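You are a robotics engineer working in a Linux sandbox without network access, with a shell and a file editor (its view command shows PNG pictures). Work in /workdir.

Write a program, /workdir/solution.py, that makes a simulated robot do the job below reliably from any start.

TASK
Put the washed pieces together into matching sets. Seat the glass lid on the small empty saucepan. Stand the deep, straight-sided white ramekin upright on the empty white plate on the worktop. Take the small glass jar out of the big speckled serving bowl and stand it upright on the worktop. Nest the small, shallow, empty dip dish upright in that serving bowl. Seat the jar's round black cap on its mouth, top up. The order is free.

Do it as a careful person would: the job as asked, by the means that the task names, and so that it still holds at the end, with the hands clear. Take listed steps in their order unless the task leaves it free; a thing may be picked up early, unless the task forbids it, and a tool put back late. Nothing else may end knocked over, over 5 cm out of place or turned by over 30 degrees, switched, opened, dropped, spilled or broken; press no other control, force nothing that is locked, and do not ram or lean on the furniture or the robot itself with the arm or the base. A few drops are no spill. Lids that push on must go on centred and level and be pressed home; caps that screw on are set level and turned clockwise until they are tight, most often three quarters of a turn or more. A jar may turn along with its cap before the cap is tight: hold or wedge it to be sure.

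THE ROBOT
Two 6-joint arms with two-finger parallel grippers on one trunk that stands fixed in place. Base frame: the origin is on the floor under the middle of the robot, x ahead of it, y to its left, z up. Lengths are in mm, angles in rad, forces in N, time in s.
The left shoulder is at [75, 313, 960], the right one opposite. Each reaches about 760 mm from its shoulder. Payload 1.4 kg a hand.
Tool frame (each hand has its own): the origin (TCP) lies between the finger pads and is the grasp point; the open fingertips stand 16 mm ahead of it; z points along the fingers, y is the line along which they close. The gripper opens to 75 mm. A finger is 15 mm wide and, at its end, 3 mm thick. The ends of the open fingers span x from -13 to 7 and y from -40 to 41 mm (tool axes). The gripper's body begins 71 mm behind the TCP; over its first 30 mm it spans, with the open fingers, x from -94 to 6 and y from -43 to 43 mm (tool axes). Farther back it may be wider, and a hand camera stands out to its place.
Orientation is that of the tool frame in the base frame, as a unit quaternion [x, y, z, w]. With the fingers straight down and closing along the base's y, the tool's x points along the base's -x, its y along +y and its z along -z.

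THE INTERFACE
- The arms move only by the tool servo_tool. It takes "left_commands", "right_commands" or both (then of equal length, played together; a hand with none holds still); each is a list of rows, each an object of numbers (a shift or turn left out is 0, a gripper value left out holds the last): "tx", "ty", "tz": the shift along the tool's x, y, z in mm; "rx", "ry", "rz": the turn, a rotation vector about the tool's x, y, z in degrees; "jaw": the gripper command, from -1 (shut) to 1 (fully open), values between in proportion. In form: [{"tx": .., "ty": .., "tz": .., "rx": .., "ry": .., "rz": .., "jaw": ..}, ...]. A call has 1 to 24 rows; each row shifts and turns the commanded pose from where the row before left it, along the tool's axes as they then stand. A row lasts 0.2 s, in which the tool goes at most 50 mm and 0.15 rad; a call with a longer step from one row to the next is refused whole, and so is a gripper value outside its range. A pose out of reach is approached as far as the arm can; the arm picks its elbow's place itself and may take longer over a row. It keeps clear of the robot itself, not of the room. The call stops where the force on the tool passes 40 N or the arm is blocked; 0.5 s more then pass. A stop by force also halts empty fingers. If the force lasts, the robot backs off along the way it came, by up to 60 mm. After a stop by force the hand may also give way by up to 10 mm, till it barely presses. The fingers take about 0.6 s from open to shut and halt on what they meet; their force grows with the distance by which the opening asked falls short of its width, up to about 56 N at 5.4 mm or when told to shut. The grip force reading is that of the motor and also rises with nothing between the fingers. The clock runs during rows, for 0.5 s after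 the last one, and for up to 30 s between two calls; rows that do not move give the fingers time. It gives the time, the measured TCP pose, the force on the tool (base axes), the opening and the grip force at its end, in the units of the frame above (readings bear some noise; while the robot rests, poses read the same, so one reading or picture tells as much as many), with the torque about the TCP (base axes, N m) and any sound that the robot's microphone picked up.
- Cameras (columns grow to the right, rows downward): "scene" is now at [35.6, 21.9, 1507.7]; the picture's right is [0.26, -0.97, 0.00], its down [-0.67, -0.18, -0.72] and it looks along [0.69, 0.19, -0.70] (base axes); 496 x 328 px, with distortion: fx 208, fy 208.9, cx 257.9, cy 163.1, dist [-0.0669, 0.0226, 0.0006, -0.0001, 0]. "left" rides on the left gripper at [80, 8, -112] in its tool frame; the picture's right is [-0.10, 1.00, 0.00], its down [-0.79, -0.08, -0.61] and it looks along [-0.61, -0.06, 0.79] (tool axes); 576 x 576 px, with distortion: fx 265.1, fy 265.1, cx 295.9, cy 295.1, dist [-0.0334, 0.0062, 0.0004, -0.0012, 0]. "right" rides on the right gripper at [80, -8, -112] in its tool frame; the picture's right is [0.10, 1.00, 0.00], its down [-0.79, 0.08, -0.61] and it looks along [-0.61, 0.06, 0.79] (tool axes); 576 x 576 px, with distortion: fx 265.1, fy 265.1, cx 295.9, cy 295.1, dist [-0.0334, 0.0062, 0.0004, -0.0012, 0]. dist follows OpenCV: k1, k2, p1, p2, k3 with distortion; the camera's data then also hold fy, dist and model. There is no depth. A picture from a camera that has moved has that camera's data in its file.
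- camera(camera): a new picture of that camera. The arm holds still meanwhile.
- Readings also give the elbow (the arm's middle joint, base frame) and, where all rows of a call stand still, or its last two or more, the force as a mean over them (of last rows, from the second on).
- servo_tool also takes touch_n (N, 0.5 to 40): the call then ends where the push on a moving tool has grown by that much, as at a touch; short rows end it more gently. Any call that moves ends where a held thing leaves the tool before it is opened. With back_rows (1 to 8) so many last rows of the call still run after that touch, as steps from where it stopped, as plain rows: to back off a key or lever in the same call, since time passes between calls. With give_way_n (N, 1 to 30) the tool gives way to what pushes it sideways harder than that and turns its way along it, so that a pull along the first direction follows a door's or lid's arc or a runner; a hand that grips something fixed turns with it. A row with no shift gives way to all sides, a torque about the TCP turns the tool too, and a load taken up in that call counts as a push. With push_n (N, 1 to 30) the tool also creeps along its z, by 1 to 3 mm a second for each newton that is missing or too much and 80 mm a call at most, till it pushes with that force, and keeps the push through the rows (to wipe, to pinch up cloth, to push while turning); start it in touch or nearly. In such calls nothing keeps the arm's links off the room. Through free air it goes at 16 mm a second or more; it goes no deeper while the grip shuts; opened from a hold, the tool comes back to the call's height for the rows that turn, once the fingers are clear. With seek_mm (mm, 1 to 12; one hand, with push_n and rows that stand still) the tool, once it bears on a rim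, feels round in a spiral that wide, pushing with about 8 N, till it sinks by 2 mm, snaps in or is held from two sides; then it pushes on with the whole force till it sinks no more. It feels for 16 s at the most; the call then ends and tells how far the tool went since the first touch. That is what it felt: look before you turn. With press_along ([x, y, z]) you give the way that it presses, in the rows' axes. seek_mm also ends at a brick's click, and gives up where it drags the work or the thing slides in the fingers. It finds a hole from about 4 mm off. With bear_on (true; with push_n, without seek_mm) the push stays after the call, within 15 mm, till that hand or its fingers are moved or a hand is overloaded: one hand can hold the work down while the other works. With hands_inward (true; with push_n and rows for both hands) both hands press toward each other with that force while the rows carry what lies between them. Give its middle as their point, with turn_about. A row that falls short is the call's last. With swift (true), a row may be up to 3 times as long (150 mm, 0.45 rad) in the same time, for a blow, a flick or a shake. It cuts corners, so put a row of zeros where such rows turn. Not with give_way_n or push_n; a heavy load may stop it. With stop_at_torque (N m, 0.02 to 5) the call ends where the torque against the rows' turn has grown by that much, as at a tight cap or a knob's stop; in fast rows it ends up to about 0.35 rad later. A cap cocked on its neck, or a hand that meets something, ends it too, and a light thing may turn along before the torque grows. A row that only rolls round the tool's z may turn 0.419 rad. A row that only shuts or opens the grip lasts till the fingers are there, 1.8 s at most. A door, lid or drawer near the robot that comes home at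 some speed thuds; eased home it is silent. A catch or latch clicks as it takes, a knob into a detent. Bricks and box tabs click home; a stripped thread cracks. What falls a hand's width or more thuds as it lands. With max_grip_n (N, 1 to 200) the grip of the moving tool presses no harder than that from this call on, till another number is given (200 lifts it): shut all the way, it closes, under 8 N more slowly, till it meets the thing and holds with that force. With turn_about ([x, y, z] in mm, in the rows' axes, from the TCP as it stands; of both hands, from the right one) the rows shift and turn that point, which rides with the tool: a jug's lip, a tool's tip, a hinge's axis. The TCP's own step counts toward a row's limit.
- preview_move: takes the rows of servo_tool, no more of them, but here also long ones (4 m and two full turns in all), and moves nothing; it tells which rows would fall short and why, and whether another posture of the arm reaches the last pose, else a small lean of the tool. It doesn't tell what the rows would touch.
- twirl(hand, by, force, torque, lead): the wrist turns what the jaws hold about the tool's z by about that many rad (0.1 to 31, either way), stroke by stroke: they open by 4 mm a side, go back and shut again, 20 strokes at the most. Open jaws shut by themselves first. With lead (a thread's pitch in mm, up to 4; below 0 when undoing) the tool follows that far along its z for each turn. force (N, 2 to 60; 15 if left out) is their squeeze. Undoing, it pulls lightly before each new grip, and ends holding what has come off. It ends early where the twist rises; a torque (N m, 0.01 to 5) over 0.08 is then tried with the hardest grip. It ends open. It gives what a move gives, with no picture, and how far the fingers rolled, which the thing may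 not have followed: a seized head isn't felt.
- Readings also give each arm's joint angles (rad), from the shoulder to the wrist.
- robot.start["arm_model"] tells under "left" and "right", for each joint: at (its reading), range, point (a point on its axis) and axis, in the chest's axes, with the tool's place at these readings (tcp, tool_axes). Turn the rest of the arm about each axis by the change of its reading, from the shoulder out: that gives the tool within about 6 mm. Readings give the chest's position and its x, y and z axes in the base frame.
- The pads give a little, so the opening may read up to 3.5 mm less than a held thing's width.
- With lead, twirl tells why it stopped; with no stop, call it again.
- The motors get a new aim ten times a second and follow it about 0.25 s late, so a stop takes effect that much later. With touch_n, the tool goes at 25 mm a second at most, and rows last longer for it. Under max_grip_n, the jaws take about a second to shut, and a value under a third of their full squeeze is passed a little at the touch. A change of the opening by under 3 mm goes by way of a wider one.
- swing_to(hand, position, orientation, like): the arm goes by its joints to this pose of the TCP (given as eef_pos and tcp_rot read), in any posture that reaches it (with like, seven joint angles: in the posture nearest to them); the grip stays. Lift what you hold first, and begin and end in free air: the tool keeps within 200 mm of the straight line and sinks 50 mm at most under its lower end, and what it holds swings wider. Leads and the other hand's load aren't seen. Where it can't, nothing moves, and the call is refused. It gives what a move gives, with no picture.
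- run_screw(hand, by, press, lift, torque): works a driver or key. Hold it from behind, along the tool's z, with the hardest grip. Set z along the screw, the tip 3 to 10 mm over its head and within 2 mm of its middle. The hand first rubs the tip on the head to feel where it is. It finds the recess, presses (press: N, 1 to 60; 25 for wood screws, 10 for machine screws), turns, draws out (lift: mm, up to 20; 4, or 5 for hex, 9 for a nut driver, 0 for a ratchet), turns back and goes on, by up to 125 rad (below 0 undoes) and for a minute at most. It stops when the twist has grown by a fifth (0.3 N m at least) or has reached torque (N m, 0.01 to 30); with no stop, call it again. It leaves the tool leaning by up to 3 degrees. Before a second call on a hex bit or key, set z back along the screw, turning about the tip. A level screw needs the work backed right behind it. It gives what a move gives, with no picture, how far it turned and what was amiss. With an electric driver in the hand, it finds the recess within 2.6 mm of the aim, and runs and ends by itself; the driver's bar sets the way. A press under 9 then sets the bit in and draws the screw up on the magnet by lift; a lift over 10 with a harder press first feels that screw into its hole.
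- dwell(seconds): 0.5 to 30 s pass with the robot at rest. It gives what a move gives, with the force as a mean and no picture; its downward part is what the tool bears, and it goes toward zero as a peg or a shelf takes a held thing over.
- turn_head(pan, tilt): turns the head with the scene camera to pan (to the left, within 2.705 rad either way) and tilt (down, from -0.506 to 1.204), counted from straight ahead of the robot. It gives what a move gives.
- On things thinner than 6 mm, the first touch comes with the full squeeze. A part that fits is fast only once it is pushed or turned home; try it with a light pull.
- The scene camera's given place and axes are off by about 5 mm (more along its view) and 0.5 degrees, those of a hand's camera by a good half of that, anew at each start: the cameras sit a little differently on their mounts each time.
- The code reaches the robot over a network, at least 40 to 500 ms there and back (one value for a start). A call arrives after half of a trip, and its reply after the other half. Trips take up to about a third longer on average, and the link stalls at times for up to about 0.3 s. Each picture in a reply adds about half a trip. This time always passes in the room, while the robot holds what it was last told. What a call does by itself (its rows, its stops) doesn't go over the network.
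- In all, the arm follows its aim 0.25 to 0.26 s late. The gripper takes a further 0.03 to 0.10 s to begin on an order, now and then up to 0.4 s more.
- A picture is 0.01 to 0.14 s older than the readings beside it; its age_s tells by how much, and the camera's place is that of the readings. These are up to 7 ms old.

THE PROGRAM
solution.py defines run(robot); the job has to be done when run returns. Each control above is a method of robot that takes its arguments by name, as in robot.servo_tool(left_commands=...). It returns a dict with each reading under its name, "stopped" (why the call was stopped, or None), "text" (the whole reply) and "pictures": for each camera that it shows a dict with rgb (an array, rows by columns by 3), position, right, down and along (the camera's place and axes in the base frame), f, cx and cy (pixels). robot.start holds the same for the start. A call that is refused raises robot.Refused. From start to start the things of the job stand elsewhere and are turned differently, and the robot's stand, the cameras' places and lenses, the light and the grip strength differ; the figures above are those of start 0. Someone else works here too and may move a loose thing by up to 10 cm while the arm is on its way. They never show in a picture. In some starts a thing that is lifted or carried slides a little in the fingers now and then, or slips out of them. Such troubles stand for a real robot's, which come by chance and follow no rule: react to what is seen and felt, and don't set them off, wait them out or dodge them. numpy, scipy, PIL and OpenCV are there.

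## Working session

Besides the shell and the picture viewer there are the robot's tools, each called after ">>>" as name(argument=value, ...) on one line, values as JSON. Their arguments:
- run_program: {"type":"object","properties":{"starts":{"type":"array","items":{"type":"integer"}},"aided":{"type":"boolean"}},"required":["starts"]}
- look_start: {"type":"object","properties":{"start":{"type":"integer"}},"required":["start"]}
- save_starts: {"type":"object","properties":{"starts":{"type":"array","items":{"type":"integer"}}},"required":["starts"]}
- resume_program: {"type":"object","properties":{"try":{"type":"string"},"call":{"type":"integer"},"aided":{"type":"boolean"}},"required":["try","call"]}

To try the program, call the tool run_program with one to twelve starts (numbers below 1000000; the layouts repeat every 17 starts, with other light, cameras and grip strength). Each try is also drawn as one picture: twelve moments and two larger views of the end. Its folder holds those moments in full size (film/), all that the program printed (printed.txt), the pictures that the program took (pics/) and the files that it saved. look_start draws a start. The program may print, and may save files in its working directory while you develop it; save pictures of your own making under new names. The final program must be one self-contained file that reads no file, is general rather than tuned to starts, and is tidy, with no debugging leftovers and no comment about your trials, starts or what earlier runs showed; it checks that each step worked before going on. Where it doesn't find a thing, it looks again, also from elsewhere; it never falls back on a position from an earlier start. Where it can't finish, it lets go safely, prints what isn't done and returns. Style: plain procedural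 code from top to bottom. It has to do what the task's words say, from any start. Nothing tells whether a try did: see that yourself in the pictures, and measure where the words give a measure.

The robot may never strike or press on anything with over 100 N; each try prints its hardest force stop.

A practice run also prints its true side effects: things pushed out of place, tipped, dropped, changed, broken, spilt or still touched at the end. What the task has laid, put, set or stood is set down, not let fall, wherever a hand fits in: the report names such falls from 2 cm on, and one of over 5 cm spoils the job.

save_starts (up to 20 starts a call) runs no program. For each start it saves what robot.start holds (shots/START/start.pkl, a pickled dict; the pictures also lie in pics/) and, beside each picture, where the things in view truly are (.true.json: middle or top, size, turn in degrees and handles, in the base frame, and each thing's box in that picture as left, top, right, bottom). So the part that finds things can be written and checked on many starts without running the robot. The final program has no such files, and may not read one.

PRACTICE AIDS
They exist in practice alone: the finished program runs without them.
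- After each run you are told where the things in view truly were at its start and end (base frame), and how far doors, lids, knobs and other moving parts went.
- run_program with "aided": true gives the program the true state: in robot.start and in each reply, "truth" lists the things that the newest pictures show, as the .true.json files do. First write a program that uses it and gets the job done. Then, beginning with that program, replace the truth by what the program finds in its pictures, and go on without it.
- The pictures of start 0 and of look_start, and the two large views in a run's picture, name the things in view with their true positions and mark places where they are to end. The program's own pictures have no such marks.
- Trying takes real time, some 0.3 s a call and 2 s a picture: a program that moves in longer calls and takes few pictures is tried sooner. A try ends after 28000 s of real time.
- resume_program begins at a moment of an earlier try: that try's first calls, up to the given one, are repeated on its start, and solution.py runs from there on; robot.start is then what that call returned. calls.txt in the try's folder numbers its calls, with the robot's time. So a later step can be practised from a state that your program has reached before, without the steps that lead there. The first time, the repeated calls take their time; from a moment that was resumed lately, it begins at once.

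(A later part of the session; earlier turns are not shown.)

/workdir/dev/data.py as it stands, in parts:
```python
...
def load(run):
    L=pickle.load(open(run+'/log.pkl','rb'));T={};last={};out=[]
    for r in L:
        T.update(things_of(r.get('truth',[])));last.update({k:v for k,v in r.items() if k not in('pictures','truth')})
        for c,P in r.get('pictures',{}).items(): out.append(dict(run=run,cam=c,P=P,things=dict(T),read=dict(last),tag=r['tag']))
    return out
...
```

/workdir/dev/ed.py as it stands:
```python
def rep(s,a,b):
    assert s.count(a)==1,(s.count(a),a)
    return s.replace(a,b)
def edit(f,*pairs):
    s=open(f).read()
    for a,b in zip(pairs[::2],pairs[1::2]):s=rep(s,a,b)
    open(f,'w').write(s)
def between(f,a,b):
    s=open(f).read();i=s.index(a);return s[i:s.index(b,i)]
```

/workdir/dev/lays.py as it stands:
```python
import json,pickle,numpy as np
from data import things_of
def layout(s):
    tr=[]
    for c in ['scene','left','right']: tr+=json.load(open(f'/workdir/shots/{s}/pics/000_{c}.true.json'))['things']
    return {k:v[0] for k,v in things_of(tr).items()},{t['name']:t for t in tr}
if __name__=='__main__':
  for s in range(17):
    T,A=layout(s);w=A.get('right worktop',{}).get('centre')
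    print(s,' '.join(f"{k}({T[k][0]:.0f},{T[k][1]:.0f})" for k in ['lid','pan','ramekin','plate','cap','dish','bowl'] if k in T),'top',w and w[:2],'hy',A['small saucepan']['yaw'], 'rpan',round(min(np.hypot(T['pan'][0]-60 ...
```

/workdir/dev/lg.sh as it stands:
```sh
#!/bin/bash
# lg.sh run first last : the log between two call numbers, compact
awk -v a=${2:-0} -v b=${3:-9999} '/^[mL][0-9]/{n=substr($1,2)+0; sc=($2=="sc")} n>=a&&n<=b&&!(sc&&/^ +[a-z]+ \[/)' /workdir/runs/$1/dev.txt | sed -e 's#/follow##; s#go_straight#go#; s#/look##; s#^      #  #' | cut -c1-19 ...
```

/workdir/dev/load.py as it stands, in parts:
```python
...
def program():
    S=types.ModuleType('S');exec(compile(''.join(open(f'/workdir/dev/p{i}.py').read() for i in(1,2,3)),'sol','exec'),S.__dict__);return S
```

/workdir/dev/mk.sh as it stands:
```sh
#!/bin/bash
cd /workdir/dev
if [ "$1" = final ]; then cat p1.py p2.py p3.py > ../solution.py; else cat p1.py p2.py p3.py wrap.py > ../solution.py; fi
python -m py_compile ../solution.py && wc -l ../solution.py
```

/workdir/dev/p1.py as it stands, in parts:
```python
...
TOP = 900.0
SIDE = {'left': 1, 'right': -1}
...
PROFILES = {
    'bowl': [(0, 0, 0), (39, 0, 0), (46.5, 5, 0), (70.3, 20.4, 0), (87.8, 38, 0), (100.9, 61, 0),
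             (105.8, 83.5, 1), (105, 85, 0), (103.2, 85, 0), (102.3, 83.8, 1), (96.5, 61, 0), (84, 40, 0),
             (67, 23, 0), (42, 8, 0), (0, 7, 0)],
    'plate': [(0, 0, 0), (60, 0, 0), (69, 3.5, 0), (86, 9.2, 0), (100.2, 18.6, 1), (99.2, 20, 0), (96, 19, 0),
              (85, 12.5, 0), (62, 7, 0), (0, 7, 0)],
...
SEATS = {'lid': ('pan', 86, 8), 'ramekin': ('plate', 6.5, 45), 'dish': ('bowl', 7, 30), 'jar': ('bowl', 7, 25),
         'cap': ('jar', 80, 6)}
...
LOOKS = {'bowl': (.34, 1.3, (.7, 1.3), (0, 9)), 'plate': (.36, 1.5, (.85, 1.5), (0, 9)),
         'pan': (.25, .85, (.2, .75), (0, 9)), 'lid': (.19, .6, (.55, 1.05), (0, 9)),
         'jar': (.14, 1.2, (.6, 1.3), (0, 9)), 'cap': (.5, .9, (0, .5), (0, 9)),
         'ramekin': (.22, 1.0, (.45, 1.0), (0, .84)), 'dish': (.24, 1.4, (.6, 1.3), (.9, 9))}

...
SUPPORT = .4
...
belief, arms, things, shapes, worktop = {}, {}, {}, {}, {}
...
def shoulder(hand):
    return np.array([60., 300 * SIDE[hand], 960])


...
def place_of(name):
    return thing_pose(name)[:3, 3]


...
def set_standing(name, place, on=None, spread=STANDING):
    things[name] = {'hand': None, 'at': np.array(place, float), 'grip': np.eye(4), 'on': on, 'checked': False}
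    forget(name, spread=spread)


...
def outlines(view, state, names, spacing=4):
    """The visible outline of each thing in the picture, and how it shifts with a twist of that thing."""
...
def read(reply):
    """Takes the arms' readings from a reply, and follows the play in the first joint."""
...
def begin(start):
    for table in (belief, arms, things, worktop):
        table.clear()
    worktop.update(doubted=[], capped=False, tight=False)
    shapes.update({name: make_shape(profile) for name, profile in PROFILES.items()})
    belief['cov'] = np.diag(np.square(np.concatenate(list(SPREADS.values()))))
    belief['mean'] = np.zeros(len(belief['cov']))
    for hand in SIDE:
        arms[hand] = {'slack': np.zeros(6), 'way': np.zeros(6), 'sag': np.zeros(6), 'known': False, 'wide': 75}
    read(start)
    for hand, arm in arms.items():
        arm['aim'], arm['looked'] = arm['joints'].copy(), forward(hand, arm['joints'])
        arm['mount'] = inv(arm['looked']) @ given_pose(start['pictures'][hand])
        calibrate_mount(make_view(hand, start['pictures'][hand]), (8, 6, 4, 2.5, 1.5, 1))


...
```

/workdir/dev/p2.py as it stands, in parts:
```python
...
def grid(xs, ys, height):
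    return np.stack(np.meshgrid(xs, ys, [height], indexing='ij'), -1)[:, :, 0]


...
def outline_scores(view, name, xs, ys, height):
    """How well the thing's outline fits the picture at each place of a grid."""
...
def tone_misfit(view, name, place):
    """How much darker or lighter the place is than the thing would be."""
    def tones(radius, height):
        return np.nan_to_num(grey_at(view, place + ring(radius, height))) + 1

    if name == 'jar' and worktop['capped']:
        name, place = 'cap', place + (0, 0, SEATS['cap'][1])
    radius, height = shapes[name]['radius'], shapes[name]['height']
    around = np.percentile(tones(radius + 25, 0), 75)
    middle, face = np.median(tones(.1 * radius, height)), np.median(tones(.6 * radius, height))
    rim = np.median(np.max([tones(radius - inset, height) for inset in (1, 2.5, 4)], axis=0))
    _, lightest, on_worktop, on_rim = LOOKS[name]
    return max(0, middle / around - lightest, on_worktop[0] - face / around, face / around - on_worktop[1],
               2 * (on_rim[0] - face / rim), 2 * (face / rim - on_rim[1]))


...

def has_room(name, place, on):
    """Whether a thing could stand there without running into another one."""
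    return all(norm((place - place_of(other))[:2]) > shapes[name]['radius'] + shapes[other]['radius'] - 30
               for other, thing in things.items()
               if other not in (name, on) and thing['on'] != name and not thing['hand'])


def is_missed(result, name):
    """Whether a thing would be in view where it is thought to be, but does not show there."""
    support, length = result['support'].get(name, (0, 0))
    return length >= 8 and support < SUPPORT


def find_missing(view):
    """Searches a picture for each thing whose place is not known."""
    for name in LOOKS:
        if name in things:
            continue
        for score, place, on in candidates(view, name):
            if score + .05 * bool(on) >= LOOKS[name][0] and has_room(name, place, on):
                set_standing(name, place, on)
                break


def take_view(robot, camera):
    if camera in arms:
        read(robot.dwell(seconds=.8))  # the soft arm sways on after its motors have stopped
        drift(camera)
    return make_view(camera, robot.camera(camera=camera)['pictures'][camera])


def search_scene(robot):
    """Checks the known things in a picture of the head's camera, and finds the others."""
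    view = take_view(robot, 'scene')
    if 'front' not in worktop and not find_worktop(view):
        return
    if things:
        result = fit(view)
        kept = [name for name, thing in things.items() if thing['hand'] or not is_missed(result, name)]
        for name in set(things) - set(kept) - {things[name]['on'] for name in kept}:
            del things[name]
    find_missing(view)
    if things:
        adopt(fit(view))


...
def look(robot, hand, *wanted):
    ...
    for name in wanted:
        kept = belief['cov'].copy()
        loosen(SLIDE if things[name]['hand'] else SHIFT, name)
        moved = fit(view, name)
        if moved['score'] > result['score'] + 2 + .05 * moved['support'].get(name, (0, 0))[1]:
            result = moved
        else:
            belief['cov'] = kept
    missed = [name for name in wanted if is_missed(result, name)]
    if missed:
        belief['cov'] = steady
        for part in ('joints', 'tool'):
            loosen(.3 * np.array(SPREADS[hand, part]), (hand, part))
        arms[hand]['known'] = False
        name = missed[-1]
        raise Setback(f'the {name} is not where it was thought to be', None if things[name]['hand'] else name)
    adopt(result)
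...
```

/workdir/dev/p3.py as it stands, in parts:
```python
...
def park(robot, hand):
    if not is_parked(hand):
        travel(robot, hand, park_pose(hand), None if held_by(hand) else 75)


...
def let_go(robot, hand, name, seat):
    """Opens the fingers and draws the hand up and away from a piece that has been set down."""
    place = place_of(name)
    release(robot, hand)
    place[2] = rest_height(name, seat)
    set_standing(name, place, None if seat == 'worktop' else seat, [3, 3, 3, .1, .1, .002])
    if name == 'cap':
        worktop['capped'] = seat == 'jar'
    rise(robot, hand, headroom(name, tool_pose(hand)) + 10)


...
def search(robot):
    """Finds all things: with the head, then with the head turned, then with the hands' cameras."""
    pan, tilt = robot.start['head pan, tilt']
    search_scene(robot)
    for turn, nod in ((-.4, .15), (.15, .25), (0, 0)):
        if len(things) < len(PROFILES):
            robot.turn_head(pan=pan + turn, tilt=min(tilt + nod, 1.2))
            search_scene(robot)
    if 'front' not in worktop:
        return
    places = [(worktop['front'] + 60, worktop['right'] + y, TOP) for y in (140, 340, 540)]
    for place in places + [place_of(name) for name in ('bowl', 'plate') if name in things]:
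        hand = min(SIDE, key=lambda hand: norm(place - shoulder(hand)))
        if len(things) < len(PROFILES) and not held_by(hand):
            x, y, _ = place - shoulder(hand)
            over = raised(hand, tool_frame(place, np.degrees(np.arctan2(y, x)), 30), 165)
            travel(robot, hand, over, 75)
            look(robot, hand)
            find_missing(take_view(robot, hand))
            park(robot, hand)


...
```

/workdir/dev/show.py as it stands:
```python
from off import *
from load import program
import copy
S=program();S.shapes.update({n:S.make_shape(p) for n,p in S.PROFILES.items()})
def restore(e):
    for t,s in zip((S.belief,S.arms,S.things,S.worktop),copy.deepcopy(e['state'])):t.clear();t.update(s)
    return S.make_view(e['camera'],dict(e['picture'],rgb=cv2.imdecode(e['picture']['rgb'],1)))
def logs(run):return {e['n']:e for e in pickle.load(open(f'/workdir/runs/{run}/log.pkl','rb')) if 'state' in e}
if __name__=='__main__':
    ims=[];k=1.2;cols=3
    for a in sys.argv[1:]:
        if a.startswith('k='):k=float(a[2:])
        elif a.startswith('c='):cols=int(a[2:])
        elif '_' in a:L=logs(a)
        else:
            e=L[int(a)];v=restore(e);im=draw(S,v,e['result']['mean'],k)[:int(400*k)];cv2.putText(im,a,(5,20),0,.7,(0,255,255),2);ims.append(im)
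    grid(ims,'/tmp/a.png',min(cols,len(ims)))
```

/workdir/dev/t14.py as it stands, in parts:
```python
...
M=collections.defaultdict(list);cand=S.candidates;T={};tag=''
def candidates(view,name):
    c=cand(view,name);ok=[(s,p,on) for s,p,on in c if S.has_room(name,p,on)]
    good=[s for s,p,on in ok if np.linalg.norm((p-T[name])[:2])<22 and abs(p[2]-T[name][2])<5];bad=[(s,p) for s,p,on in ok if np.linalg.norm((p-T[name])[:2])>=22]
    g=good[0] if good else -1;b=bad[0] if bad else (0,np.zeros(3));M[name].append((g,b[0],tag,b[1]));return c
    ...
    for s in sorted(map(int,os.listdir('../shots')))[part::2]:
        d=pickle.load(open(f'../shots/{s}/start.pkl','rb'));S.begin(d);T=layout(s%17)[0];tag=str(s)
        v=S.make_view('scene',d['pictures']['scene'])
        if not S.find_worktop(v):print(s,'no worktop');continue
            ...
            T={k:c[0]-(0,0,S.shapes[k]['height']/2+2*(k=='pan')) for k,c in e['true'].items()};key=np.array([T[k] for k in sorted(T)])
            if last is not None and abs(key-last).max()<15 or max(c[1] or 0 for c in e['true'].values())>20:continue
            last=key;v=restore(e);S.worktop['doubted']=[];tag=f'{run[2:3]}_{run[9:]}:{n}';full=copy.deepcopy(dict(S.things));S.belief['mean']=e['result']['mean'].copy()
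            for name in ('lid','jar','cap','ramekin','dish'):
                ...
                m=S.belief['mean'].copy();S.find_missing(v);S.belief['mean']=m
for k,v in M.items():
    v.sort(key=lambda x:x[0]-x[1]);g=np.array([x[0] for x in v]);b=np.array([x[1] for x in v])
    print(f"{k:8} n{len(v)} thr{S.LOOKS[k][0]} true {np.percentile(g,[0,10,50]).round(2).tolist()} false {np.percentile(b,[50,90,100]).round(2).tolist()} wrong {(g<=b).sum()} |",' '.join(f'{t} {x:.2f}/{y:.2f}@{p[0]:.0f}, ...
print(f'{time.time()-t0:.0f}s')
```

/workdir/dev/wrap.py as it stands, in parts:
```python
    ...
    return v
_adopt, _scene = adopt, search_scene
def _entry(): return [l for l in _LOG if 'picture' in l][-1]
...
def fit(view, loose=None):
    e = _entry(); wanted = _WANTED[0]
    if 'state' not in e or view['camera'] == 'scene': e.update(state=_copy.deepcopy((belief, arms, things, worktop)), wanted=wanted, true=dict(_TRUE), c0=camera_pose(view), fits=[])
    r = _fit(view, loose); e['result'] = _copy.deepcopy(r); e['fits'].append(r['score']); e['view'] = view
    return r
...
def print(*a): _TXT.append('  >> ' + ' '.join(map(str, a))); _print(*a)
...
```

```bash
cd /workdir/dev; export OMP_NUM_THREADS=1; python - <<'E'
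from ed import *
edit('p2.py', '''    """Searches a picture for each thing whose place is not known."""
    for name in LOOKS:
        if name in things:
            continue
        for score, place, on in candidates(view, name):
            if score + .05 * bool(on) >= LOOKS[name][0] and has_room(name, place, on):
                set_standing(name, place, on)
                break
''', '''    """Searches a picture for each thing whose place is not known, among the edges that no other explains."""
    for name in sorted(LOOKS, key=lambda name: name == 'cap' and worktop['capped']):
        if name in things:
            continue
        lines = view['lines'].copy()
        for outline in outlines(view, belief['mean'], list(things), 2).values():
            for pixel in np.round(outline['pixels']).astype(int).tolist():
                cv2.circle(lines, pixel, 2, 0, -1)
        for score, place, on in candidates({**view, 'lines': lines}, name):
            if score + .05 * bool(on) >= LOOKS[name][0] and has_room(name, place, on):
                set_standing(name, place, on)
                break
''')
edit('p1.py', """         'pan': (.25, .85, (.2, .75), (0, 9)), 'lid': (.19, .6, (.55, 1.05), (0, 9)),
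         'jar': (.14, 1.2, (.6, 1.3), (0, 9)), 'cap': (.5, .9, (0, .5), (0, 9)),
         'ramekin': (.22, 1.0, (.45, 1.0), (0, .84)), 'dish': (.24, 1.4, (.6, 1.3), (.9, 9))}""",
"""         'pan': (.25, .85, (.2, .75), (0, 9)), 'cap': (.5, .9, (0, .5), (0, 9)),
         'ramekin': (.22, 1.0, (.45, 1.0), (0, .84)), 'lid': (.19, .6, (.55, 1.05), (0, 9)),
         'dish': (.24, 1.4, (.6, 1.3), (.9, 9)), 'jar': (.14, 1.2, (.6, 1.3), (0, 9))}""")
s=open('t14.py').read()
s=s.replace("S.worktop['doubted']=[];","S.worktop.update(doubted=[],capped=T['cap'][2]>950);").replace("for c in e['true'].values())>20","for c in e['true'].values())>4")
s=s.replace("v.sort(key=","hid=sum(x[0]<0 for x in v);v=[x for x in v if x[0]>=0];v.sort(key=").replace('n{len(v)} ','n{len(v)}+{hid} ')
s=s.replace("for k,v in M.items():","pickle.dump(dict(M),open(f'/tmp/M{part}.pkl','wb'))\nif part==0:\n    time.sleep(1)\n    while not os.path.exists('/tmp/M1.pkl'):time.sleep(1)\n    time.sleep(1)\n    for k,v in pickle.load(open('/tmp/M1.pkl','rb')).items():M[k]+=v\n    os.remove('/tmp/M1.pkl')\nelse:sys.exit()\nfor k,v in M.items():")
open('t14.py','w').write(s)
open('b14.sh','w').write('#!/bin/bash\nexport OMP_NUM_THREADS=1; rm -f /tmp/M1.pkl; m=$1; shift; python t14.py $m 1 "$@" & python t14.py $m 0 "$@"; wait\n')
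E
chmod +x b14.sh; ./b14.sh start; ./b14.sh later
```

```text
1030 no worktop
bowl     n50+0 thr0.34 true [0.41, 0.45, 0.5] false [0.28, 0.3, 0.34] wrong 0 | 10 0.41/0.28@626,-184 1028 0.42/0.27@610,-42 6 0.44/0.29@592,53
plate    n50+0 thr0.36 true [0.45, 0.5, 0.58] false [0.29, 0.35, 0.38] wrong 0 | 14 0.45/0.30@588,-58 1020 0.48/0.32@593,99 1017 0.48/0.30@597,-56
pan      n50+0 thr0.25 true [0.26, 0.36, 0.4] false [0.18, 0.29, 0.34] wrong 0 | 0 0.40/0.34@412,285 5 0.26/0.19@526,167 1022 0.41/0.33@413,253
cap      n50+0 thr0.5 true [0.73, 0.75, 0.77] false [0.37, 0.44, 0.48] wrong 0 | 0 0.76/0.48@636,554 1020 0.76/0.46@624,554 2 0.78/0.48@644,551
ramekin  n50+0 thr0.22 true [0.31, 0.34, 0.39] false [0.2, 0.24, 0.31] wrong 0 | 1023 0.35/0.26@598,242 6 0.34/0.26@476,266 1006 0.41/0.31@584,245
lid      n45+5 thr0.19 true [0.22, 0.29, 0.33] false [0.14, 0.19, 0.21] wrong 0 | 15 0.23/0.17@664,508 16 0.30/0.19@580,458 6 0.33/0.21@490,448
dish     n41+9 thr0.24 true [0.18, 0.2, 0.47] false [0.28, 0.3, 0.36] wrong 8 | 1010 0.19/0.29@390,400 1000 0.27/0.36@375,408 7 0.19/0.28@693,441
jar      n50+0 thr0.14 true [0.14, 0.19, 0.23] false [0.16, 0.18, 0.2] wrong 1 | 10 0.14/0.18@693,-445 7 0.20/0.20@371,-322 1028 0.16/0.16@368,-416
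52s
lid      n40+1 thr0.19 true [0.0, 0.02, 0.14] false [0.18, 0.21, 0.21] wrong 19 | 7_20:77 0.00/0.17@580,271 7_20:115 0.01/0.17@580,278 6_10:46 0.02/0.18@637,216
jar      n41+0 thr0.14 true [0.19, 0.22, 0.29] false [0.16, 0.19, 0.21] wrong 0 | 7_10:3 0.20/0.19@612,198 7_10:151 0.20/0.19@609,198 6_10:3 0.20/0.19@612,198
cap      n54+0 thr0.5 true [0.29, 0.33, 0.76] false [0.42, 0.45, 0.47] wrong 15 | 7_0:856 0.29/0.45@644,548 7_31:367 0.30/0.42@636,396 7_31:258 0.31/0.42@636,396
ramekin  n41+0 thr0.22 true [0.32, 0.35, 0.37] false [0.21, 0.29, 0.3] wrong 0 | 7_10:192 0.36/0.29@640,192 7_10:227 0.36/0.30@640,192 7_10:151 0.36/0.29@640,192
dish     n41+0 thr0.24 true [0.21, 0.3, 0.46] false [0.29, 0.32, 0.33] wrong 2 | 7_10:265 0.21/0.27@738,230 7_10:227 0.22/0.27@742,234 7_31:153 0.27/0.26@612,358
pan      n25+0 thr0.25 true [0.38, 0.38, 0.38] false [0.19, 0.34, 0.35] wrong 0 | 7_0:183 0.38/0.35@416,282 7_0:445 0.38/0.34@416,282 7_0:515 0.38/0.34@416,282
36s
```

```bash
cd /workdir/dev; export OMP_NUM_THREADS=1; grep -n "capped" p*.py; python - <<'E'
from ed import *
s=open('p2.py').read();a=s.index('def candidates');b=s.index('def has_room')
s=s[:a]+'''def unexplained(view, names):
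    """A view without the edges that lie on the outlines of some known things."""
    lines = view['lines'].copy()
    for outline in outlines(view, belief['mean'], names, 2).values():
        for pixel in np.round(outline['pixels']).astype(int).tolist():
            cv2.circle(lines, pixel, 2, 0, -1)
    return {**view, 'lines': lines}


def candidates(view, name):
    """The best places for a thing, as (score, place, what it rests on): on the worktop or on its seat."""
    step = 3.5 if view['camera'] == 'scene' else 2.5
    areas = [(worktop['front'] + np.arange(0, 480, step), worktop['right'] + np.arange(0, 820, step), TOP, None)]
    seat, height, room = SEATS.get(name, (None, 0, 0))
    if seat in things:
        x, y, z = place_of(seat)
        areas.append((x + np.arange(-room, room, 2.), y + np.arange(-room, room, 2.), z + height, seat))
    found = []
    for xs, ys, height, on in areas:
        scores = outline_scores(unexplained(view, set(things) - {on}), name, xs, ys, height)
        scores += bool(on) * (.1 if seated[name] else -.1)
        peaks = np.argwhere(scores == cv2.dilate(scores, np.ones((9, 9))))
        for i, j in sorted(peaks, key=lambda peak: -scores[tuple(peak)])[:12]:
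            place = np.array([xs[i], ys[j], height])
            if min(norm((place - shoulder(hand))[:2]) for hand in SIDE) < 800:
                doubts = sum(other == name and norm(place - spot) < 15 for other, spot in worktop['doubted'])
                found.append((scores[i, j] - tone_misfit(view, name, place) - .1 * doubts, place, on))
    return sorted(found, key=lambda entry: -entry[0])


'''.replace('seated[name]',"name in worktop['seated']")+s[b:]
a=s.index('def find_missing');b=s.index('def take_view')
s=s[:a]+'''def find_missing(view):
    """Searches a picture for each thing whose place is not known."""
    for name in sorted(LOOKS, key=lambda name: name == 'cap' and name in worktop['seated']):
        if name in things:
            continue
        for score, place, on in candidates(view, name):
            if score >= LOOKS[name][0] and has_room(name, place, on):
                set_standing(name, place, on)
                break


'''+s[b:]
open('p2.py','w').write(s)
edit('p2.py',"if name == 'jar' and worktop['capped']:","if name == 'jar' and 'cap' in worktop['seated']:")
edit('p1.py',"worktop.update(doubted=[], capped=False, tight=False)","worktop.update(doubted=[], seated={'jar'}, tight=False)")
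edit('p3.py',"""    if name == 'cap':
        worktop['capped'] = seat == 'jar'
""","""    worktop['seated'] = worktop['seated'] - {name} if seat == 'worktop' else worktop['seated'] | {name}
""")
s=open('t14.py').read().replace("capped=T['cap'][2]>950","seated={k for k in S.SEATS if T[k][2]>904}")
s=s.replace("print(f'{time.time()-t0:.0f}s')","print(f'{time.time()-t0:.0f}s',[(t,round(float(g),2)) for g,b,t,p in sorted(M['dish'],key=lambda x:x[0])[:20]])")
open('t14.py','w').write(s)
E
./b14.sh start; ./b14.sh later; python - <<'E'
from show import *
ims=[]
for s in (1030,1010,1000,7,1013,1017):
    d=pickle.load(open(f'../shots/{s}/start.pkl','rb'));im=np.ascontiguousarray(d['pictures']['scene']['rgb'][:,:,::-1]);im=cv2.resize(im,None,fx=1.2,fy=1.2);cv2.putText(im,str(s),(5,20),0,.7,(0,255,255),2);ims.append(im)
grid(ims,'/tmp/a.png',3)
E
```

```text
p1.py:1:"""Puts the washed pieces together: lid on pan, ramekin on plate, jar out and capped, dish in bowl.
p1.py:526:    worktop.update(doubted=[], capped=False, tight=False)
p2.py:63:    if name == 'jar' and worktop['capped']:
p2.py:90:                expected = on == 'jar' and worktop['capped']
p2.py:110:    for name in sorted(LOOKS, key=lambda name: name == 'cap' and worktop['capped']):
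p3.py:472:        worktop['capped'] = seat == 'jar'
1030 no worktop
bowl     n50+0 thr0.34 true [0.41, 0.45, 0.5] false [0.28, 0.3, 0.34] wrong 0 | 10 0.41/0.28@626,-184 1028 0.42/0.27@610,-42 6 0.44/0.29@592,53
plate    n50+0 thr0.36 true [0.45, 0.5, 0.58] false [0.29, 0.35, 0.38] wrong 0 | 14 0.45/0.30@588,-58 1020 0.48/0.32@593,99 1017 0.48/0.30@597,-56
pan      n50+0 thr0.25 true [0.26, 0.36, 0.4] false [0.18, 0.29, 0.34] wrong 0 | 0 0.40/0.34@412,285 5 0.26/0.19@526,167 1022 0.41/0.33@413,253
cap      n50+0 thr0.5 true [0.73, 0.75, 0.77] false [0.37, 0.44, 0.48] wrong 0 | 0 0.76/0.48@636,554 1020 0.76/0.46@624,554 2 0.78/0.48@644,551
ramekin  n50+0 thr0.22 true [0.31, 0.34, 0.39] false [0.2, 0.24, 0.31] wrong 0 | 1023 0.35/0.26@598,242 6 0.34/0.26@476,266 1006 0.41/0.31@584,245
lid      n45+5 thr0.19 true [0.22, 0.29, 0.33] false [0.18, 0.2, 0.23] wrong 0 | 15 0.23/0.21@676,240 4 0.30/0.20@688,198 16 0.30/0.19@580,458
dish     n41+9 thr0.24 true [0.18, 0.2, 0.47] false [0.28, 0.3, 0.36] wrong 8 | 1010 0.19/0.29@390,400 1000 0.27/0.36@375,408 7 0.19/0.28@693,441
jar      n50+0 thr0.14 true [0.27, 0.33, 0.39] false [0.21, 0.26, 0.32] wrong 1 | 10 0.27/0.32@695,-447 1006 0.36/0.27@606,-350 1023 0.34/0.24@608,-372
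55s [('1013', -1.0), ('1021', -1.0), ('1023', -1.0), ('1033', -1.0), ('1', -1.0), ('3', -1.0), ('13', -1.0), ('1006', -1.0), ('1016', -1.0), ('1004', 0.18), ('10', 0.18), ('1010', 0.19), ('7', 0.19), ('1027', 0.2), ('1017', 0.26), ('1000', 0.27), ('14', 0.29), ('4', 0.31), ('1024', 0.31), ('1011', 0.32)]
lid      n41+0 thr0.19 true [0.3, 0.35, 0.39] false [0.18, 0.21, 0.21] wrong 0 | 6_10:46 0.30/0.18@637,216 6_6:3 0.34/0.20@599,456 5_8:3 0.34/0.18@688,183
jar      n41+0 thr0.14 true [0.28, 0.33, 0.39] false [0.17, 0.27, 0.34] wrong 2 | 6_10:3 0.28/0.34@692,-444 7_10:3 0.28/0.34@692,-444 7_20:77 0.36/0.28@612,-350
cap      n54+0 thr0.5 true [0.62, 0.76, 0.78] false [0.42, 0.45, 0.47] wrong 0 | 7_10:227 0.62/0.39@686,230 7_10:192 0.62/0.39@686,230 7_0:3 0.78/0.47@636,554
ramekin  n41+0 thr0.22 true [0.35, 0.37, 0.48] false [0.23, 0.3, 0.4] wrong 0 | 6_10:3 0.38/0.30@644,192 6_10:46 0.37/0.29@644,195 7_10:3 0.38/0.30@644,192
dish     n41+0 thr0.24 true [0.4, 0.42, 0.53] false [0.3, 0.44, 0.45] wrong 0 | 7_10:265 0.40/0.36@642,-448 7_10:227 0.41/0.36@644,-448 6_6:216 0.53/0.44@628,-165
pan      n25+0 thr0.25 true [0.38, 0.38, 0.38] false [0.19, 0.34, 0.35] wrong 0 | 7_0:183 0.38/0.35@416,282 7_0:445 0.38/0.34@416,282 7_0:515 0.38/0.34@416,282
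39s [('7_10:265', 0.4), ('7_10:227', 0.41), ('7_31:3', 0.42), ('7_10:192', 0.42), ('7_31:43', 0.42), ('7_31:78', 0.44), ('7_31:115', 0.44), ('5_8:33', 0.44), ('5_8:3', 0.45), ('7_20:3', 0.46), ('5_8:88', 0.46), ('5_8:61', 0.47), ('7_20:42', 0.47), ('7_20:115', 0.47), ('7_20:77', 0.48), ('7_10:151', 0.48), ('7_10:3', 0.49), ('6_10:3', 0.49), ('6_10:46', 0.51), ('6_6:128', 0.52)]
```

View /tmp/a.png

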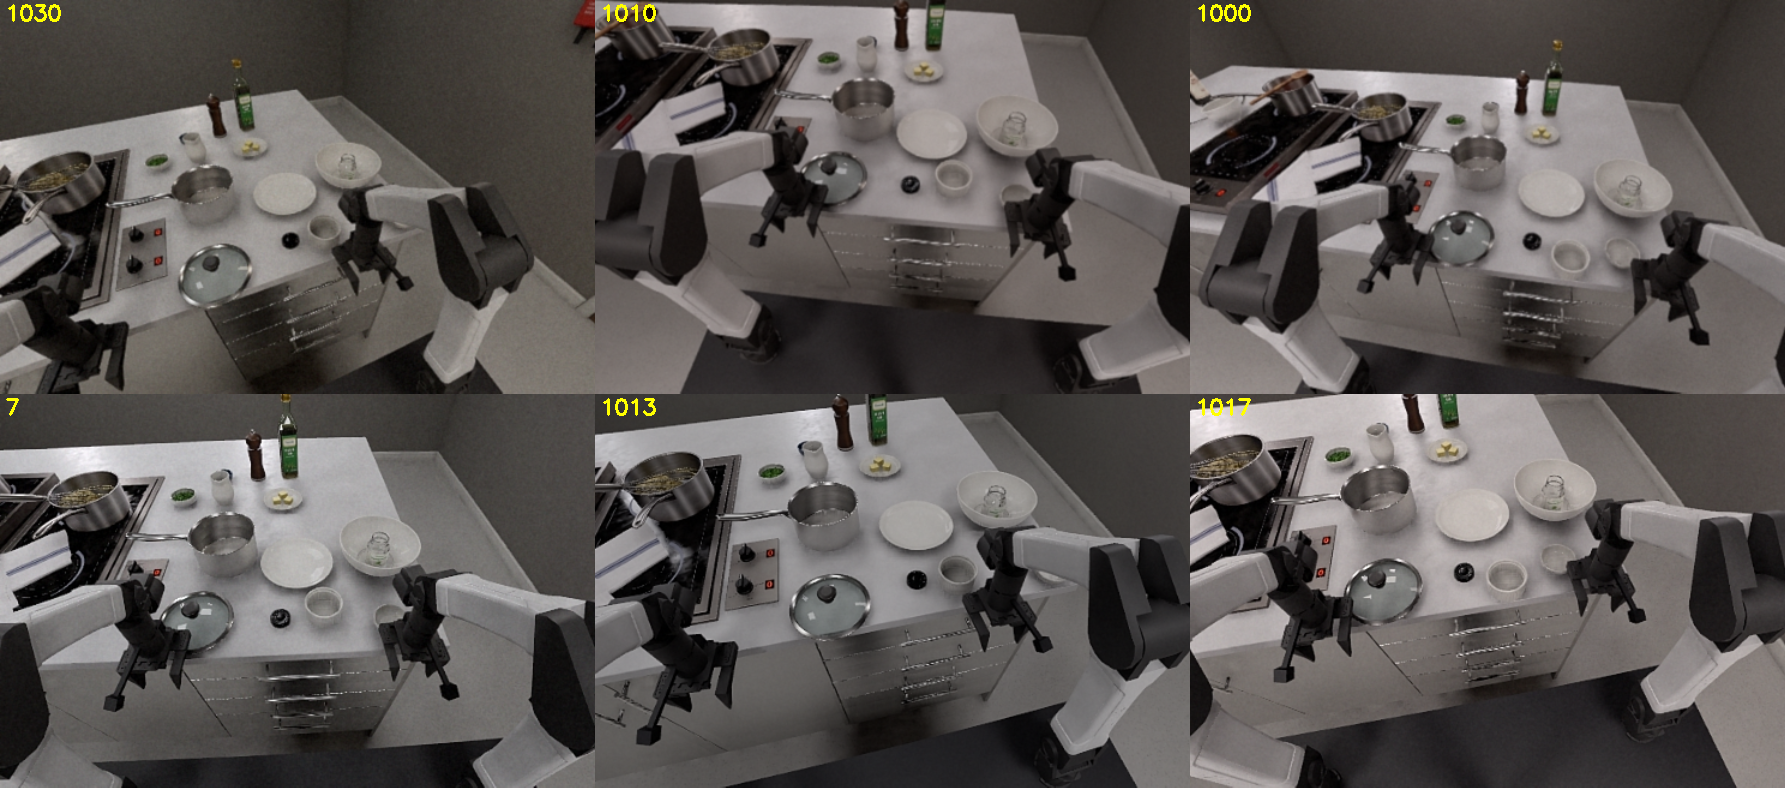

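```bash
cd /workdir/dev; export OMP_NUM_THREADS=1; python - <<'E'
from ed import *
edit('p1.py',"'dish': (.24, 1.4","'dish': (.32, 1.4")
edit('p2.py','''def is_missed(result, name):''','''def is_missed(view, result, name):''',
"return length >= 8 and support < SUPPORT","return length >= (8 if view['camera'] == 'scene' else 30) and support < SUPPORT",
'''def search_scene(robot):
    """Checks the known things in a picture of the head's camera, and finds the others."""
    view = take_view(robot, 'scene')''','''def survey(robot, camera):
    """Checks the known things in a new picture, and finds the others."""
    view = take_view(robot, camera)''',
"not is_missed(result, name)]","not is_missed(view, result, name)]",
"if is_missed(result, name)]","if is_missed(view, result, name)]")
edit('p3.py',"""    search_scene(robot)
    for turn""","""    survey(robot, 'scene')
    for turn""","""            search_scene(robot)
    if 'front'""","""            survey(robot, 'scene')
    if 'front'""","""            find_missing(take_view(robot, hand))
            park(robot, hand)
""","""            survey(robot, hand)
            park(robot, hand)
    if len(things) < len(PROFILES) and worktop['doubted']:
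        worktop['doubted'].clear()
        survey(robot, 'scene')
""")
s=open('wrap.py').read().replace("adopt, search_scene","adopt, survey").replace("def search_scene(robot):\n    try: return _scene(robot)","def survey(robot, camera):\n    try: return _scene(robot, camera)").replace("or view['camera'] == 'scene'","or 'survey' in e['where']")
open('wrap.py','w').write(s)
E
grep -n "search_scene" p*.py wrap.py; ./mk.sh; python -c "
from load import program;program()"
```

```text
1503 ../solution.py
```

>>> run_program(starts=[0,10,18,19,21], aided=true)

```text
start 0: the program ran to its end; ended at 642 s after 301 calls; force stops 0; side effects: none; picture: runs/020_start0/film.png
truly, at the start (base frame, mm): small saucepan lid middle [478.0, 327.0, 929.0], turned -97.0 degrees; small saucepan middle [686.0, 412.0, 949.0], turned 90.0 degrees; ramekin middle [440.0, 50.0, 923.0], turned -90.0 degrees; side plate middle [630.0, 95.0, 910.0], turned -90.0 degrees; green pesto jar middle [630.0, -125.0, 950.0], turned -90.0 degrees; right worktop top [770.0, 115.0, 900.0], turned -90.0 degrees; dip dish middle [410.0, -134.0, 915.0], turned 104.0 degrees; serving bowl middle [630.0, -125.0, 942.0], turned -90.0 degrees; lid middle [450.0, 140.0, 906.0], turned -90.0 degrees; inset hob front knob middle [515.0, 538.0, 920.0], turned to 0.0 degrees (shut 0.0, open 240.0); hob isolator switch middle [600.0, -281.0, 720.0], turned to 90.0 degrees (shut 0.0, open 90.0); inset hob rear knob middle [620.0, 538.0, 920.0], turned to 0.0 degrees (shut 0.0, open 240.0); right pan cupboard door middle [394.0, 638.0, 510.0], turned to 0.0 degrees (shut 0.0, open 108.0); striped tea towel middle [592.0, 899.0, 915.0], its own corners [[794.0, 860.0, 913.0], [824.0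, 835.0, 913.0], [518.0, 810.0, 913.0], [472.0, 796.0, 915.0]], 38% lying open
truly, at the end (base frame, mm): small saucepan lid middle [687.0, 330.0, 1016.0], turned -98.0 degrees; small saucepan middle [686.0, 412.0, 949.0], turned 90.0 degrees; ramekin middle [633.0, 95.0, 929.0], turned -108.0 degrees; side plate middle [630.0, 95.0, 910.0], turned -90.0 degrees; green pesto jar middle [423.0, 11.0, 943.0], turned -72.0 degrees; right worktop top [770.0, 115.0, 900.0], turned -90.0 degrees; dip dish middle [629.0, -126.0, 922.0], turned 81.0 degrees; serving bowl middle [630.0, -125.0, 942.0], turned -90.0 degrees; lid middle [423.0, 11.0, 983.0], turned -23.0 degrees; inset hob front knob middle [515.0, 538.0, 920.0], turned to 0.0 degrees (shut 0.0, open 240.0); inset hob rear knob middle [620.0, 538.0, 920.0], turned to 0.0 degrees (shut 0.0, open 240.0)
truly, parts that move: inset hob front knob turns from 0 (shut) to 240 (open) degrees: 0 at the start, 0 to 0 on the way, 0 at the end; hob isolator switch turns from 0 (shut) to 90 (open) degrees: 90 at the start, 90 to 90 on the way, 90 at the end; inset hob rear knob turns from 0 (shut) to 240 (open) degrees: 0 at the start, 0 to 0 on the way, 0 at the end; right pan cupboard door turns from 0 (shut) to 108 (open) degrees: 0 at the start, 0 to 0 on the way, 0 at the end; top utensil chest drawer slides from 0 (shut) to 475 (open) mm: 0 at the start, 0 to 0 on the way, 0 at the end; second utensil chest drawer slides from 0 (shut) to 475 (open) mm: 0 at the start, 0 to 0 on the way, 0 at the end
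All pieces are in place and the cap is tight.

start 10: the program ran to its end; ended at 694 s after 322 calls; force stops 0; side effects: none; picture: runs/020_start10/film.png
truly, at the start (base frame, mm): small saucepan lid middle [471.0, 47.0, 929.0], turned 2.0 degrees; small saucepan middle [730.0, 111.0, 949.0], turned 90.0 degrees; ramekin middle [479.0, -251.0, 923.0], turned -98.0 degrees; side plate middle [680.0, -205.0, 910.0], turned -90.0 degrees; green pesto jar middle [680.0, -425.0, 950.0], turned -90.0 degrees; right worktop top [820.0, -185.0, 900.0], turned -90.0 degrees; dip dish middle [446.0, -481.0, 915.0], turned 179.0 degrees; serving bowl middle [680.0, -425.0, 942.0], turned -90.0 degrees; lid middle [500.0, -160.0, 906.0], turned -90.0 degrees; inset hob front knob middle [565.0, 238.0, 920.0], turned to 0.0 degrees (shut 0.0, open 240.0); top utensil chest drawer middle [642.0, -200.0, 779.0], slid to 0.0 (shut 0.0, open 475.0); inset hob rear knob middle [670.0, 238.0, 920.0], turned to 0.0 degrees (shut 0.0, open 240.0); right pan cupboard door middle [444.0, 338.0, 510.0], turned to 0.0 degrees (shut 0.0, open 108.0); second utensil chest drawer middle [642.0, -200.0, 635.0], slid to 0.0 (shut 0.0, open 475.0); striped tea towel middle [642.0, 599.0, 915.0], its own corners [[844.0, 560.0, 913.0], [874.0, 535.0, 913.0], [568.0, 510.0, 913.0], [522.0, 496.0, 915.0]], 38% lying open
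truly, at the end (base frame, mm): small saucepan lid middle [730.0, 28.0, 1015.0], turned 0.0 degrees; small saucepan middle [730.0, 111.0, 949.0], turned 90.0 degrees; ramekin middle [683.0, -205.0, 929.0], turned -78.0 degrees; side plate middle [680.0, -205.0, 910.0], turned -90.0 degrees; green pesto jar middle [468.0, -39.0, 943.0], turned -45.0 degrees; right worktop top [820.0, -185.0, 900.0], turned -90.0 degrees; dip dish middle [676.0, -425.0, 922.0], turned -143.0 degrees; serving bowl middle [680.0, -425.0, 942.0], turned -90.0 degrees; lid middle [468.0, -39.0, 984.0], turned 130.0 degrees
truly, parts that move: inset hob front knob turns from 0 (shut) to 240 (open) degrees: 0 at the start, 0 to 0 on the way, 0 at the end; top utensil chest drawer slides from 0 (shut) to 475 (open) mm: 0 at the start, 0 to 0 on the way, 0 at the end; inset hob rear knob turns from 0 (shut) to 240 (open) degrees: 0 at the start, 0 to 0 on the way, 0 at the end; right pan cupboard door turns from 0 (shut) to 108 (open) degrees: 0 at the start, 0 to 0 on the way, 0 at the end; second utensil chest drawer slides from 0 (shut) to 475 (open) mm: 0 at the start, 0 to 0 on the way, 0 at the end; table hob rear knob turns from 0 (shut) to 240 (open) degrees: 0 at the start, 0 to 0 on the way, 0 at the end
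All pieces are in place and the cap is tight.

start 18: the program ran to its end; ended at 641 s after 309 calls; force stops 0; side effects: none; picture: runs/020_start18/film.png
truly, at the start (base frame, mm): small saucepan lid middle [470.0, 200.0, 929.0], turned -90.0 degrees; small saucepan middle [676.0, 282.0, 949.0], turned 91.0 degrees; ramekin middle [434.0, -140.0, 923.0], turned 43.0 degrees; side plate middle [630.0, -5.0, 910.0], turned -90.0 degrees; green pesto jar middle [630.0, -225.0, 950.0], turned -90.0 degrees; right worktop top [770.0, 15.0, 900.0], turned -90.0 degrees; dip dish middle [433.0, -298.0, 915.0], turned -85.0 degrees; serving bowl middle [630.0, -225.0, 942.0], turned -90.0 degrees; lid middle [450.0, 40.0, 906.0], turned -90.0 degrees; inset hob front knob middle [515.0, 438.0, 920.0], turned to 0.0 degrees (shut 0.0, open 240.0); inset hob rear knob middle [620.0, 438.0, 920.0], turned to 0.0 degrees (shut 0.0, open 240.0); top utensil chest drawer middle [592.0, 0.0, 779.0], slid to 0.0 (shut 0.0, open 475.0)
truly, at the end (base frame, mm): small saucepan lid middle [675.0, 199.0, 1016.0], turned -87.0 degrees; small saucepan middle [676.0, 282.0, 949.0], turned 91.0 degrees; ramekin middle [634.0, -5.0, 929.0], turned 54.0 degrees; side plate middle [630.0, -5.0, 910.0], turned -90.0 degrees; green pesto jar middle [416.0, -101.0, 943.0], turned -72.0 degrees; right worktop top [770.0, 15.0, 900.0], turned -90.0 degrees; dip dish middle [640.0, -225.0, 922.0], turned -51.0 degrees; serving bowl middle [630.0, -225.0, 942.0], turned -90.0 degrees; lid middle [416.0, -101.0, 983.0], turned -16.0 degrees; inset hob front knob middle [515.0, 438.0, 920.0], turned to 0.0 degrees (shut 0.0, open 240.0); inset hob rear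 knob middle [620.0, 438.0, 920.0], turned to 0.0 degrees (shut 0.0, open 240.0)
truly, parts that move: inset hob front knob turns from 0 (shut) to 240 (open) degrees: 0 at the start, 0 to 0 on the way, 0 at the end; inset hob rear knob turns from 0 (shut) to 240 (open) degrees: 0 at the start, 0 to 0 on the way, 0 at the end; top utensil chest drawer slides from 0 (shut) to 475 (open) mm: 0 at the start, 0 to 0 on the way, 0 at the end; second utensil chest drawer slides from 0 (shut) to 475 (open) mm: 0 at the start, 0 to 0 on the way, 0 at the end; hob isolator switch turns from 0 (shut) to 90 (open) degrees: 90 at the start, 90 to 90 on the way, 90 at the end
Setback: the dish is not where it was thought to be.
All pieces are in place and the cap is tight.

start 19: the program ran to its end; ended at 644 s after 296 calls; force stops 0; side effects: none; picture: runs/020_start19/film.png
truly, at the start (base frame, mm): small saucepan lid middle [470.0, 300.0, 929.0], turned -90.0 degrees; small saucepan middle [711.0, 404.0, 949.0], turned 99.0 degrees; ramekin middle [424.0, 28.0, 923.0], turned -175.0 degrees; side plate middle [630.0, 95.0, 910.0], turned -90.0 degrees; green pesto jar middle [630.0, -125.0, 950.0], turned -90.0 degrees; right worktop top [770.0, 115.0, 900.0], turned -90.0 degrees; dip dish middle [430.0, -102.0, 915.0], turned -74.0 degrees; serving bowl middle [630.0, -125.0, 942.0], turned -90.0 degrees; lid middle [450.0, 140.0, 906.0], turned -90.0 degrees; inset hob front knob middle [515.0, 538.0, 920.0], turned to 0.0 degrees (shut 0.0, open 240.0); hob isolator switch middle [600.0, -281.0, 720.0], turned to 90.0 degrees (shut 0.0, open 90.0); inset hob rear knob middle [620.0, 538.0, 920.0], turned to 0.0 degrees (shut 0.0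, open 240.0); right pan cupboard door middle [394.0, 638.0, 510.0], turned to 0.0 degrees (shut 0.0, open 108.0); striped tea towel middle [592.0, 899.0, 915.0], its own corners [[794.0, 860.0, 913.0], [824.0, 835.0, 913.0], [518.0, 810.0, 913.0], [472.0, 796.0, 915.0]], 38% lying open
truly, at the end (base frame, mm): small saucepan lid middle [724.0, 321.0, 1015.0], turned -89.0 degrees; small saucepan middle [711.0, 404.0, 949.0], turned 99.0 degrees; ramekin middle [632.0, 95.0, 929.0], turned -135.0 degrees; side plate middle [630.0, 95.0, 910.0], turned -90.0 degrees; green pesto jar middle [412.0, 23.0, 943.0], turned -65.0 degrees; right worktop top [770.0, 115.0, 900.0], turned -90.0 degrees; dip dish middle [642.0, -123.0, 922.0], turned -50.0 degrees; serving bowl middle [630.0, -125.0, 942.0], turned -90.0 degrees; lid middle [412.0, 23.0, 983.0], turned -18.0 degrees; inset hob front knob middle [515.0, 538.0, 920.0], turned to 0.0 degrees (shut 0.0, open 240.0); inset hob rear knob middle [620.0, 538.0, 920.0], turned to 0.0 degrees (shut 0.0, open 240.0)
truly, parts that move: inset hob front knob turns from 0 (shut) to 240 (open) degrees: 0 at the start, 0 to 0 on the way, 0 at the end; hob isolator switch turns from 0 (shut) to 90 (open) degrees: 90 at the start, 90 to 90 on the way, 90 at the end; inset hob rear knob turns from 0 (shut) to 240 (open) degrees: 0 at the start, 0 to 0 on the way, 0 at the end; right pan cupboard door turns from 0 (shut) to 108 (open) degrees: 0 at the start, 0 to 0 on the way, 0 at the end; top utensil chest drawer slides from 0 (shut) to 475 (open) mm: 0 at the start, 0 to 0 on the way, 0 at the end; second utensil chest drawer slides from 0 (shut) to 475 (open) mm: 0 at the start, 0 to 0 on the way, 0 at the end
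All pieces are in place and the cap is tight.

start 21: the program ran to its end; ended at 787 s after 339 calls; force stops 0; side effects: none; picture: runs/020_start21/film.png
truly, at the start (base frame, mm): small saucepan lid middle [448.0, 236.0, 929.0], turned 113.0 degrees; small saucepan middle [700.0, 289.0, 949.0], turned 88.0 degrees; ramekin middle [420.0, -93.0, 923.0], turned 106.0 degrees; side plate middle [630.0, -5.0, 910.0], turned -90.0 degrees; green pesto jar middle [630.0, -225.0, 950.0], turned -90.0 degrees; right worktop top [770.0, 15.0, 900.0], turned -90.0 degrees; dip dish middle [441.0, -237.0, 915.0], turned 175.0 degrees; serving bowl middle [630.0, -225.0, 942.0], turned -90.0 degrees; lid middle [450.0, 40.0, 906.0], turned -90.0 degrees; inset hob front knob middle [515.0, 438.0, 920.0], turned to 0.0 degrees (shut 0.0, open 240.0); inset hob rear knob middle [620.0, 438.0, 920.0], turned to 0.0 degrees (shut 0.0, open 240.0); top utensil chest drawer middle [592.0, 0.0, 779.0], slid to 0.0 (shut 0.0, open 475.0)
truly, at the end (base frame, mm): small saucepan lid middle [697.0, 207.0, 1016.0], turned 114.0 degrees; small saucepan middle [700.0, 289.0, 949.0], turned 88.0 degrees; ramekin middle [629.0, -5.0, 929.0], turned 166.0 degrees; side plate middle [630.0, -5.0, 910.0], turned -90.0 degrees; green pesto jar middle [411.0, -97.0, 943.0], turned -76.0 degrees; right worktop top [770.0, 15.0, 900.0], turned -90.0 degrees; dip dish middle [639.0, -225.0, 922.0], turned -156.0 degrees; serving bowl middle [630.0, -225.0, 942.0], turned -90.0 degrees; lid middle [411.0, -97.0, 983.0], turned -19.0 degrees; inset hob front knob middle [515.0, 438.0, 920.0], turned to 0.0 degrees (shut 0.0, open 240.0); inset hob rear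 knob middle [620.0, 438.0, 920.0], turned to 0.0 degrees (shut 0.0, open 240.0)
truly, parts that move: inset hob front knob turns from 0 (shut) to 240 (open) degrees: 0 at the start, 0 to 0 on the way, 0 at the end; inset hob rear knob turns from 0 (shut) to 240 (open) degrees: 0 at the start, 0 to 0 on the way, 0 at the end; top utensil chest drawer slides from 0 (shut) to 475 (open) mm: 0 at the start, 0 to 0 on the way, 0 at the end; second utensil chest drawer slides from 0 (shut) to 475 (open) mm: 0 at the start, 0 to 0 on the way, 0 at the end; third utensil chest drawer slides from 0 (shut) to 475 (open) mm: 0 at the start, 0 to 0 on the way, 0 at the end
Setback: the plate is not where it was thought to be.
All pieces are in place and the cap is tight.
```

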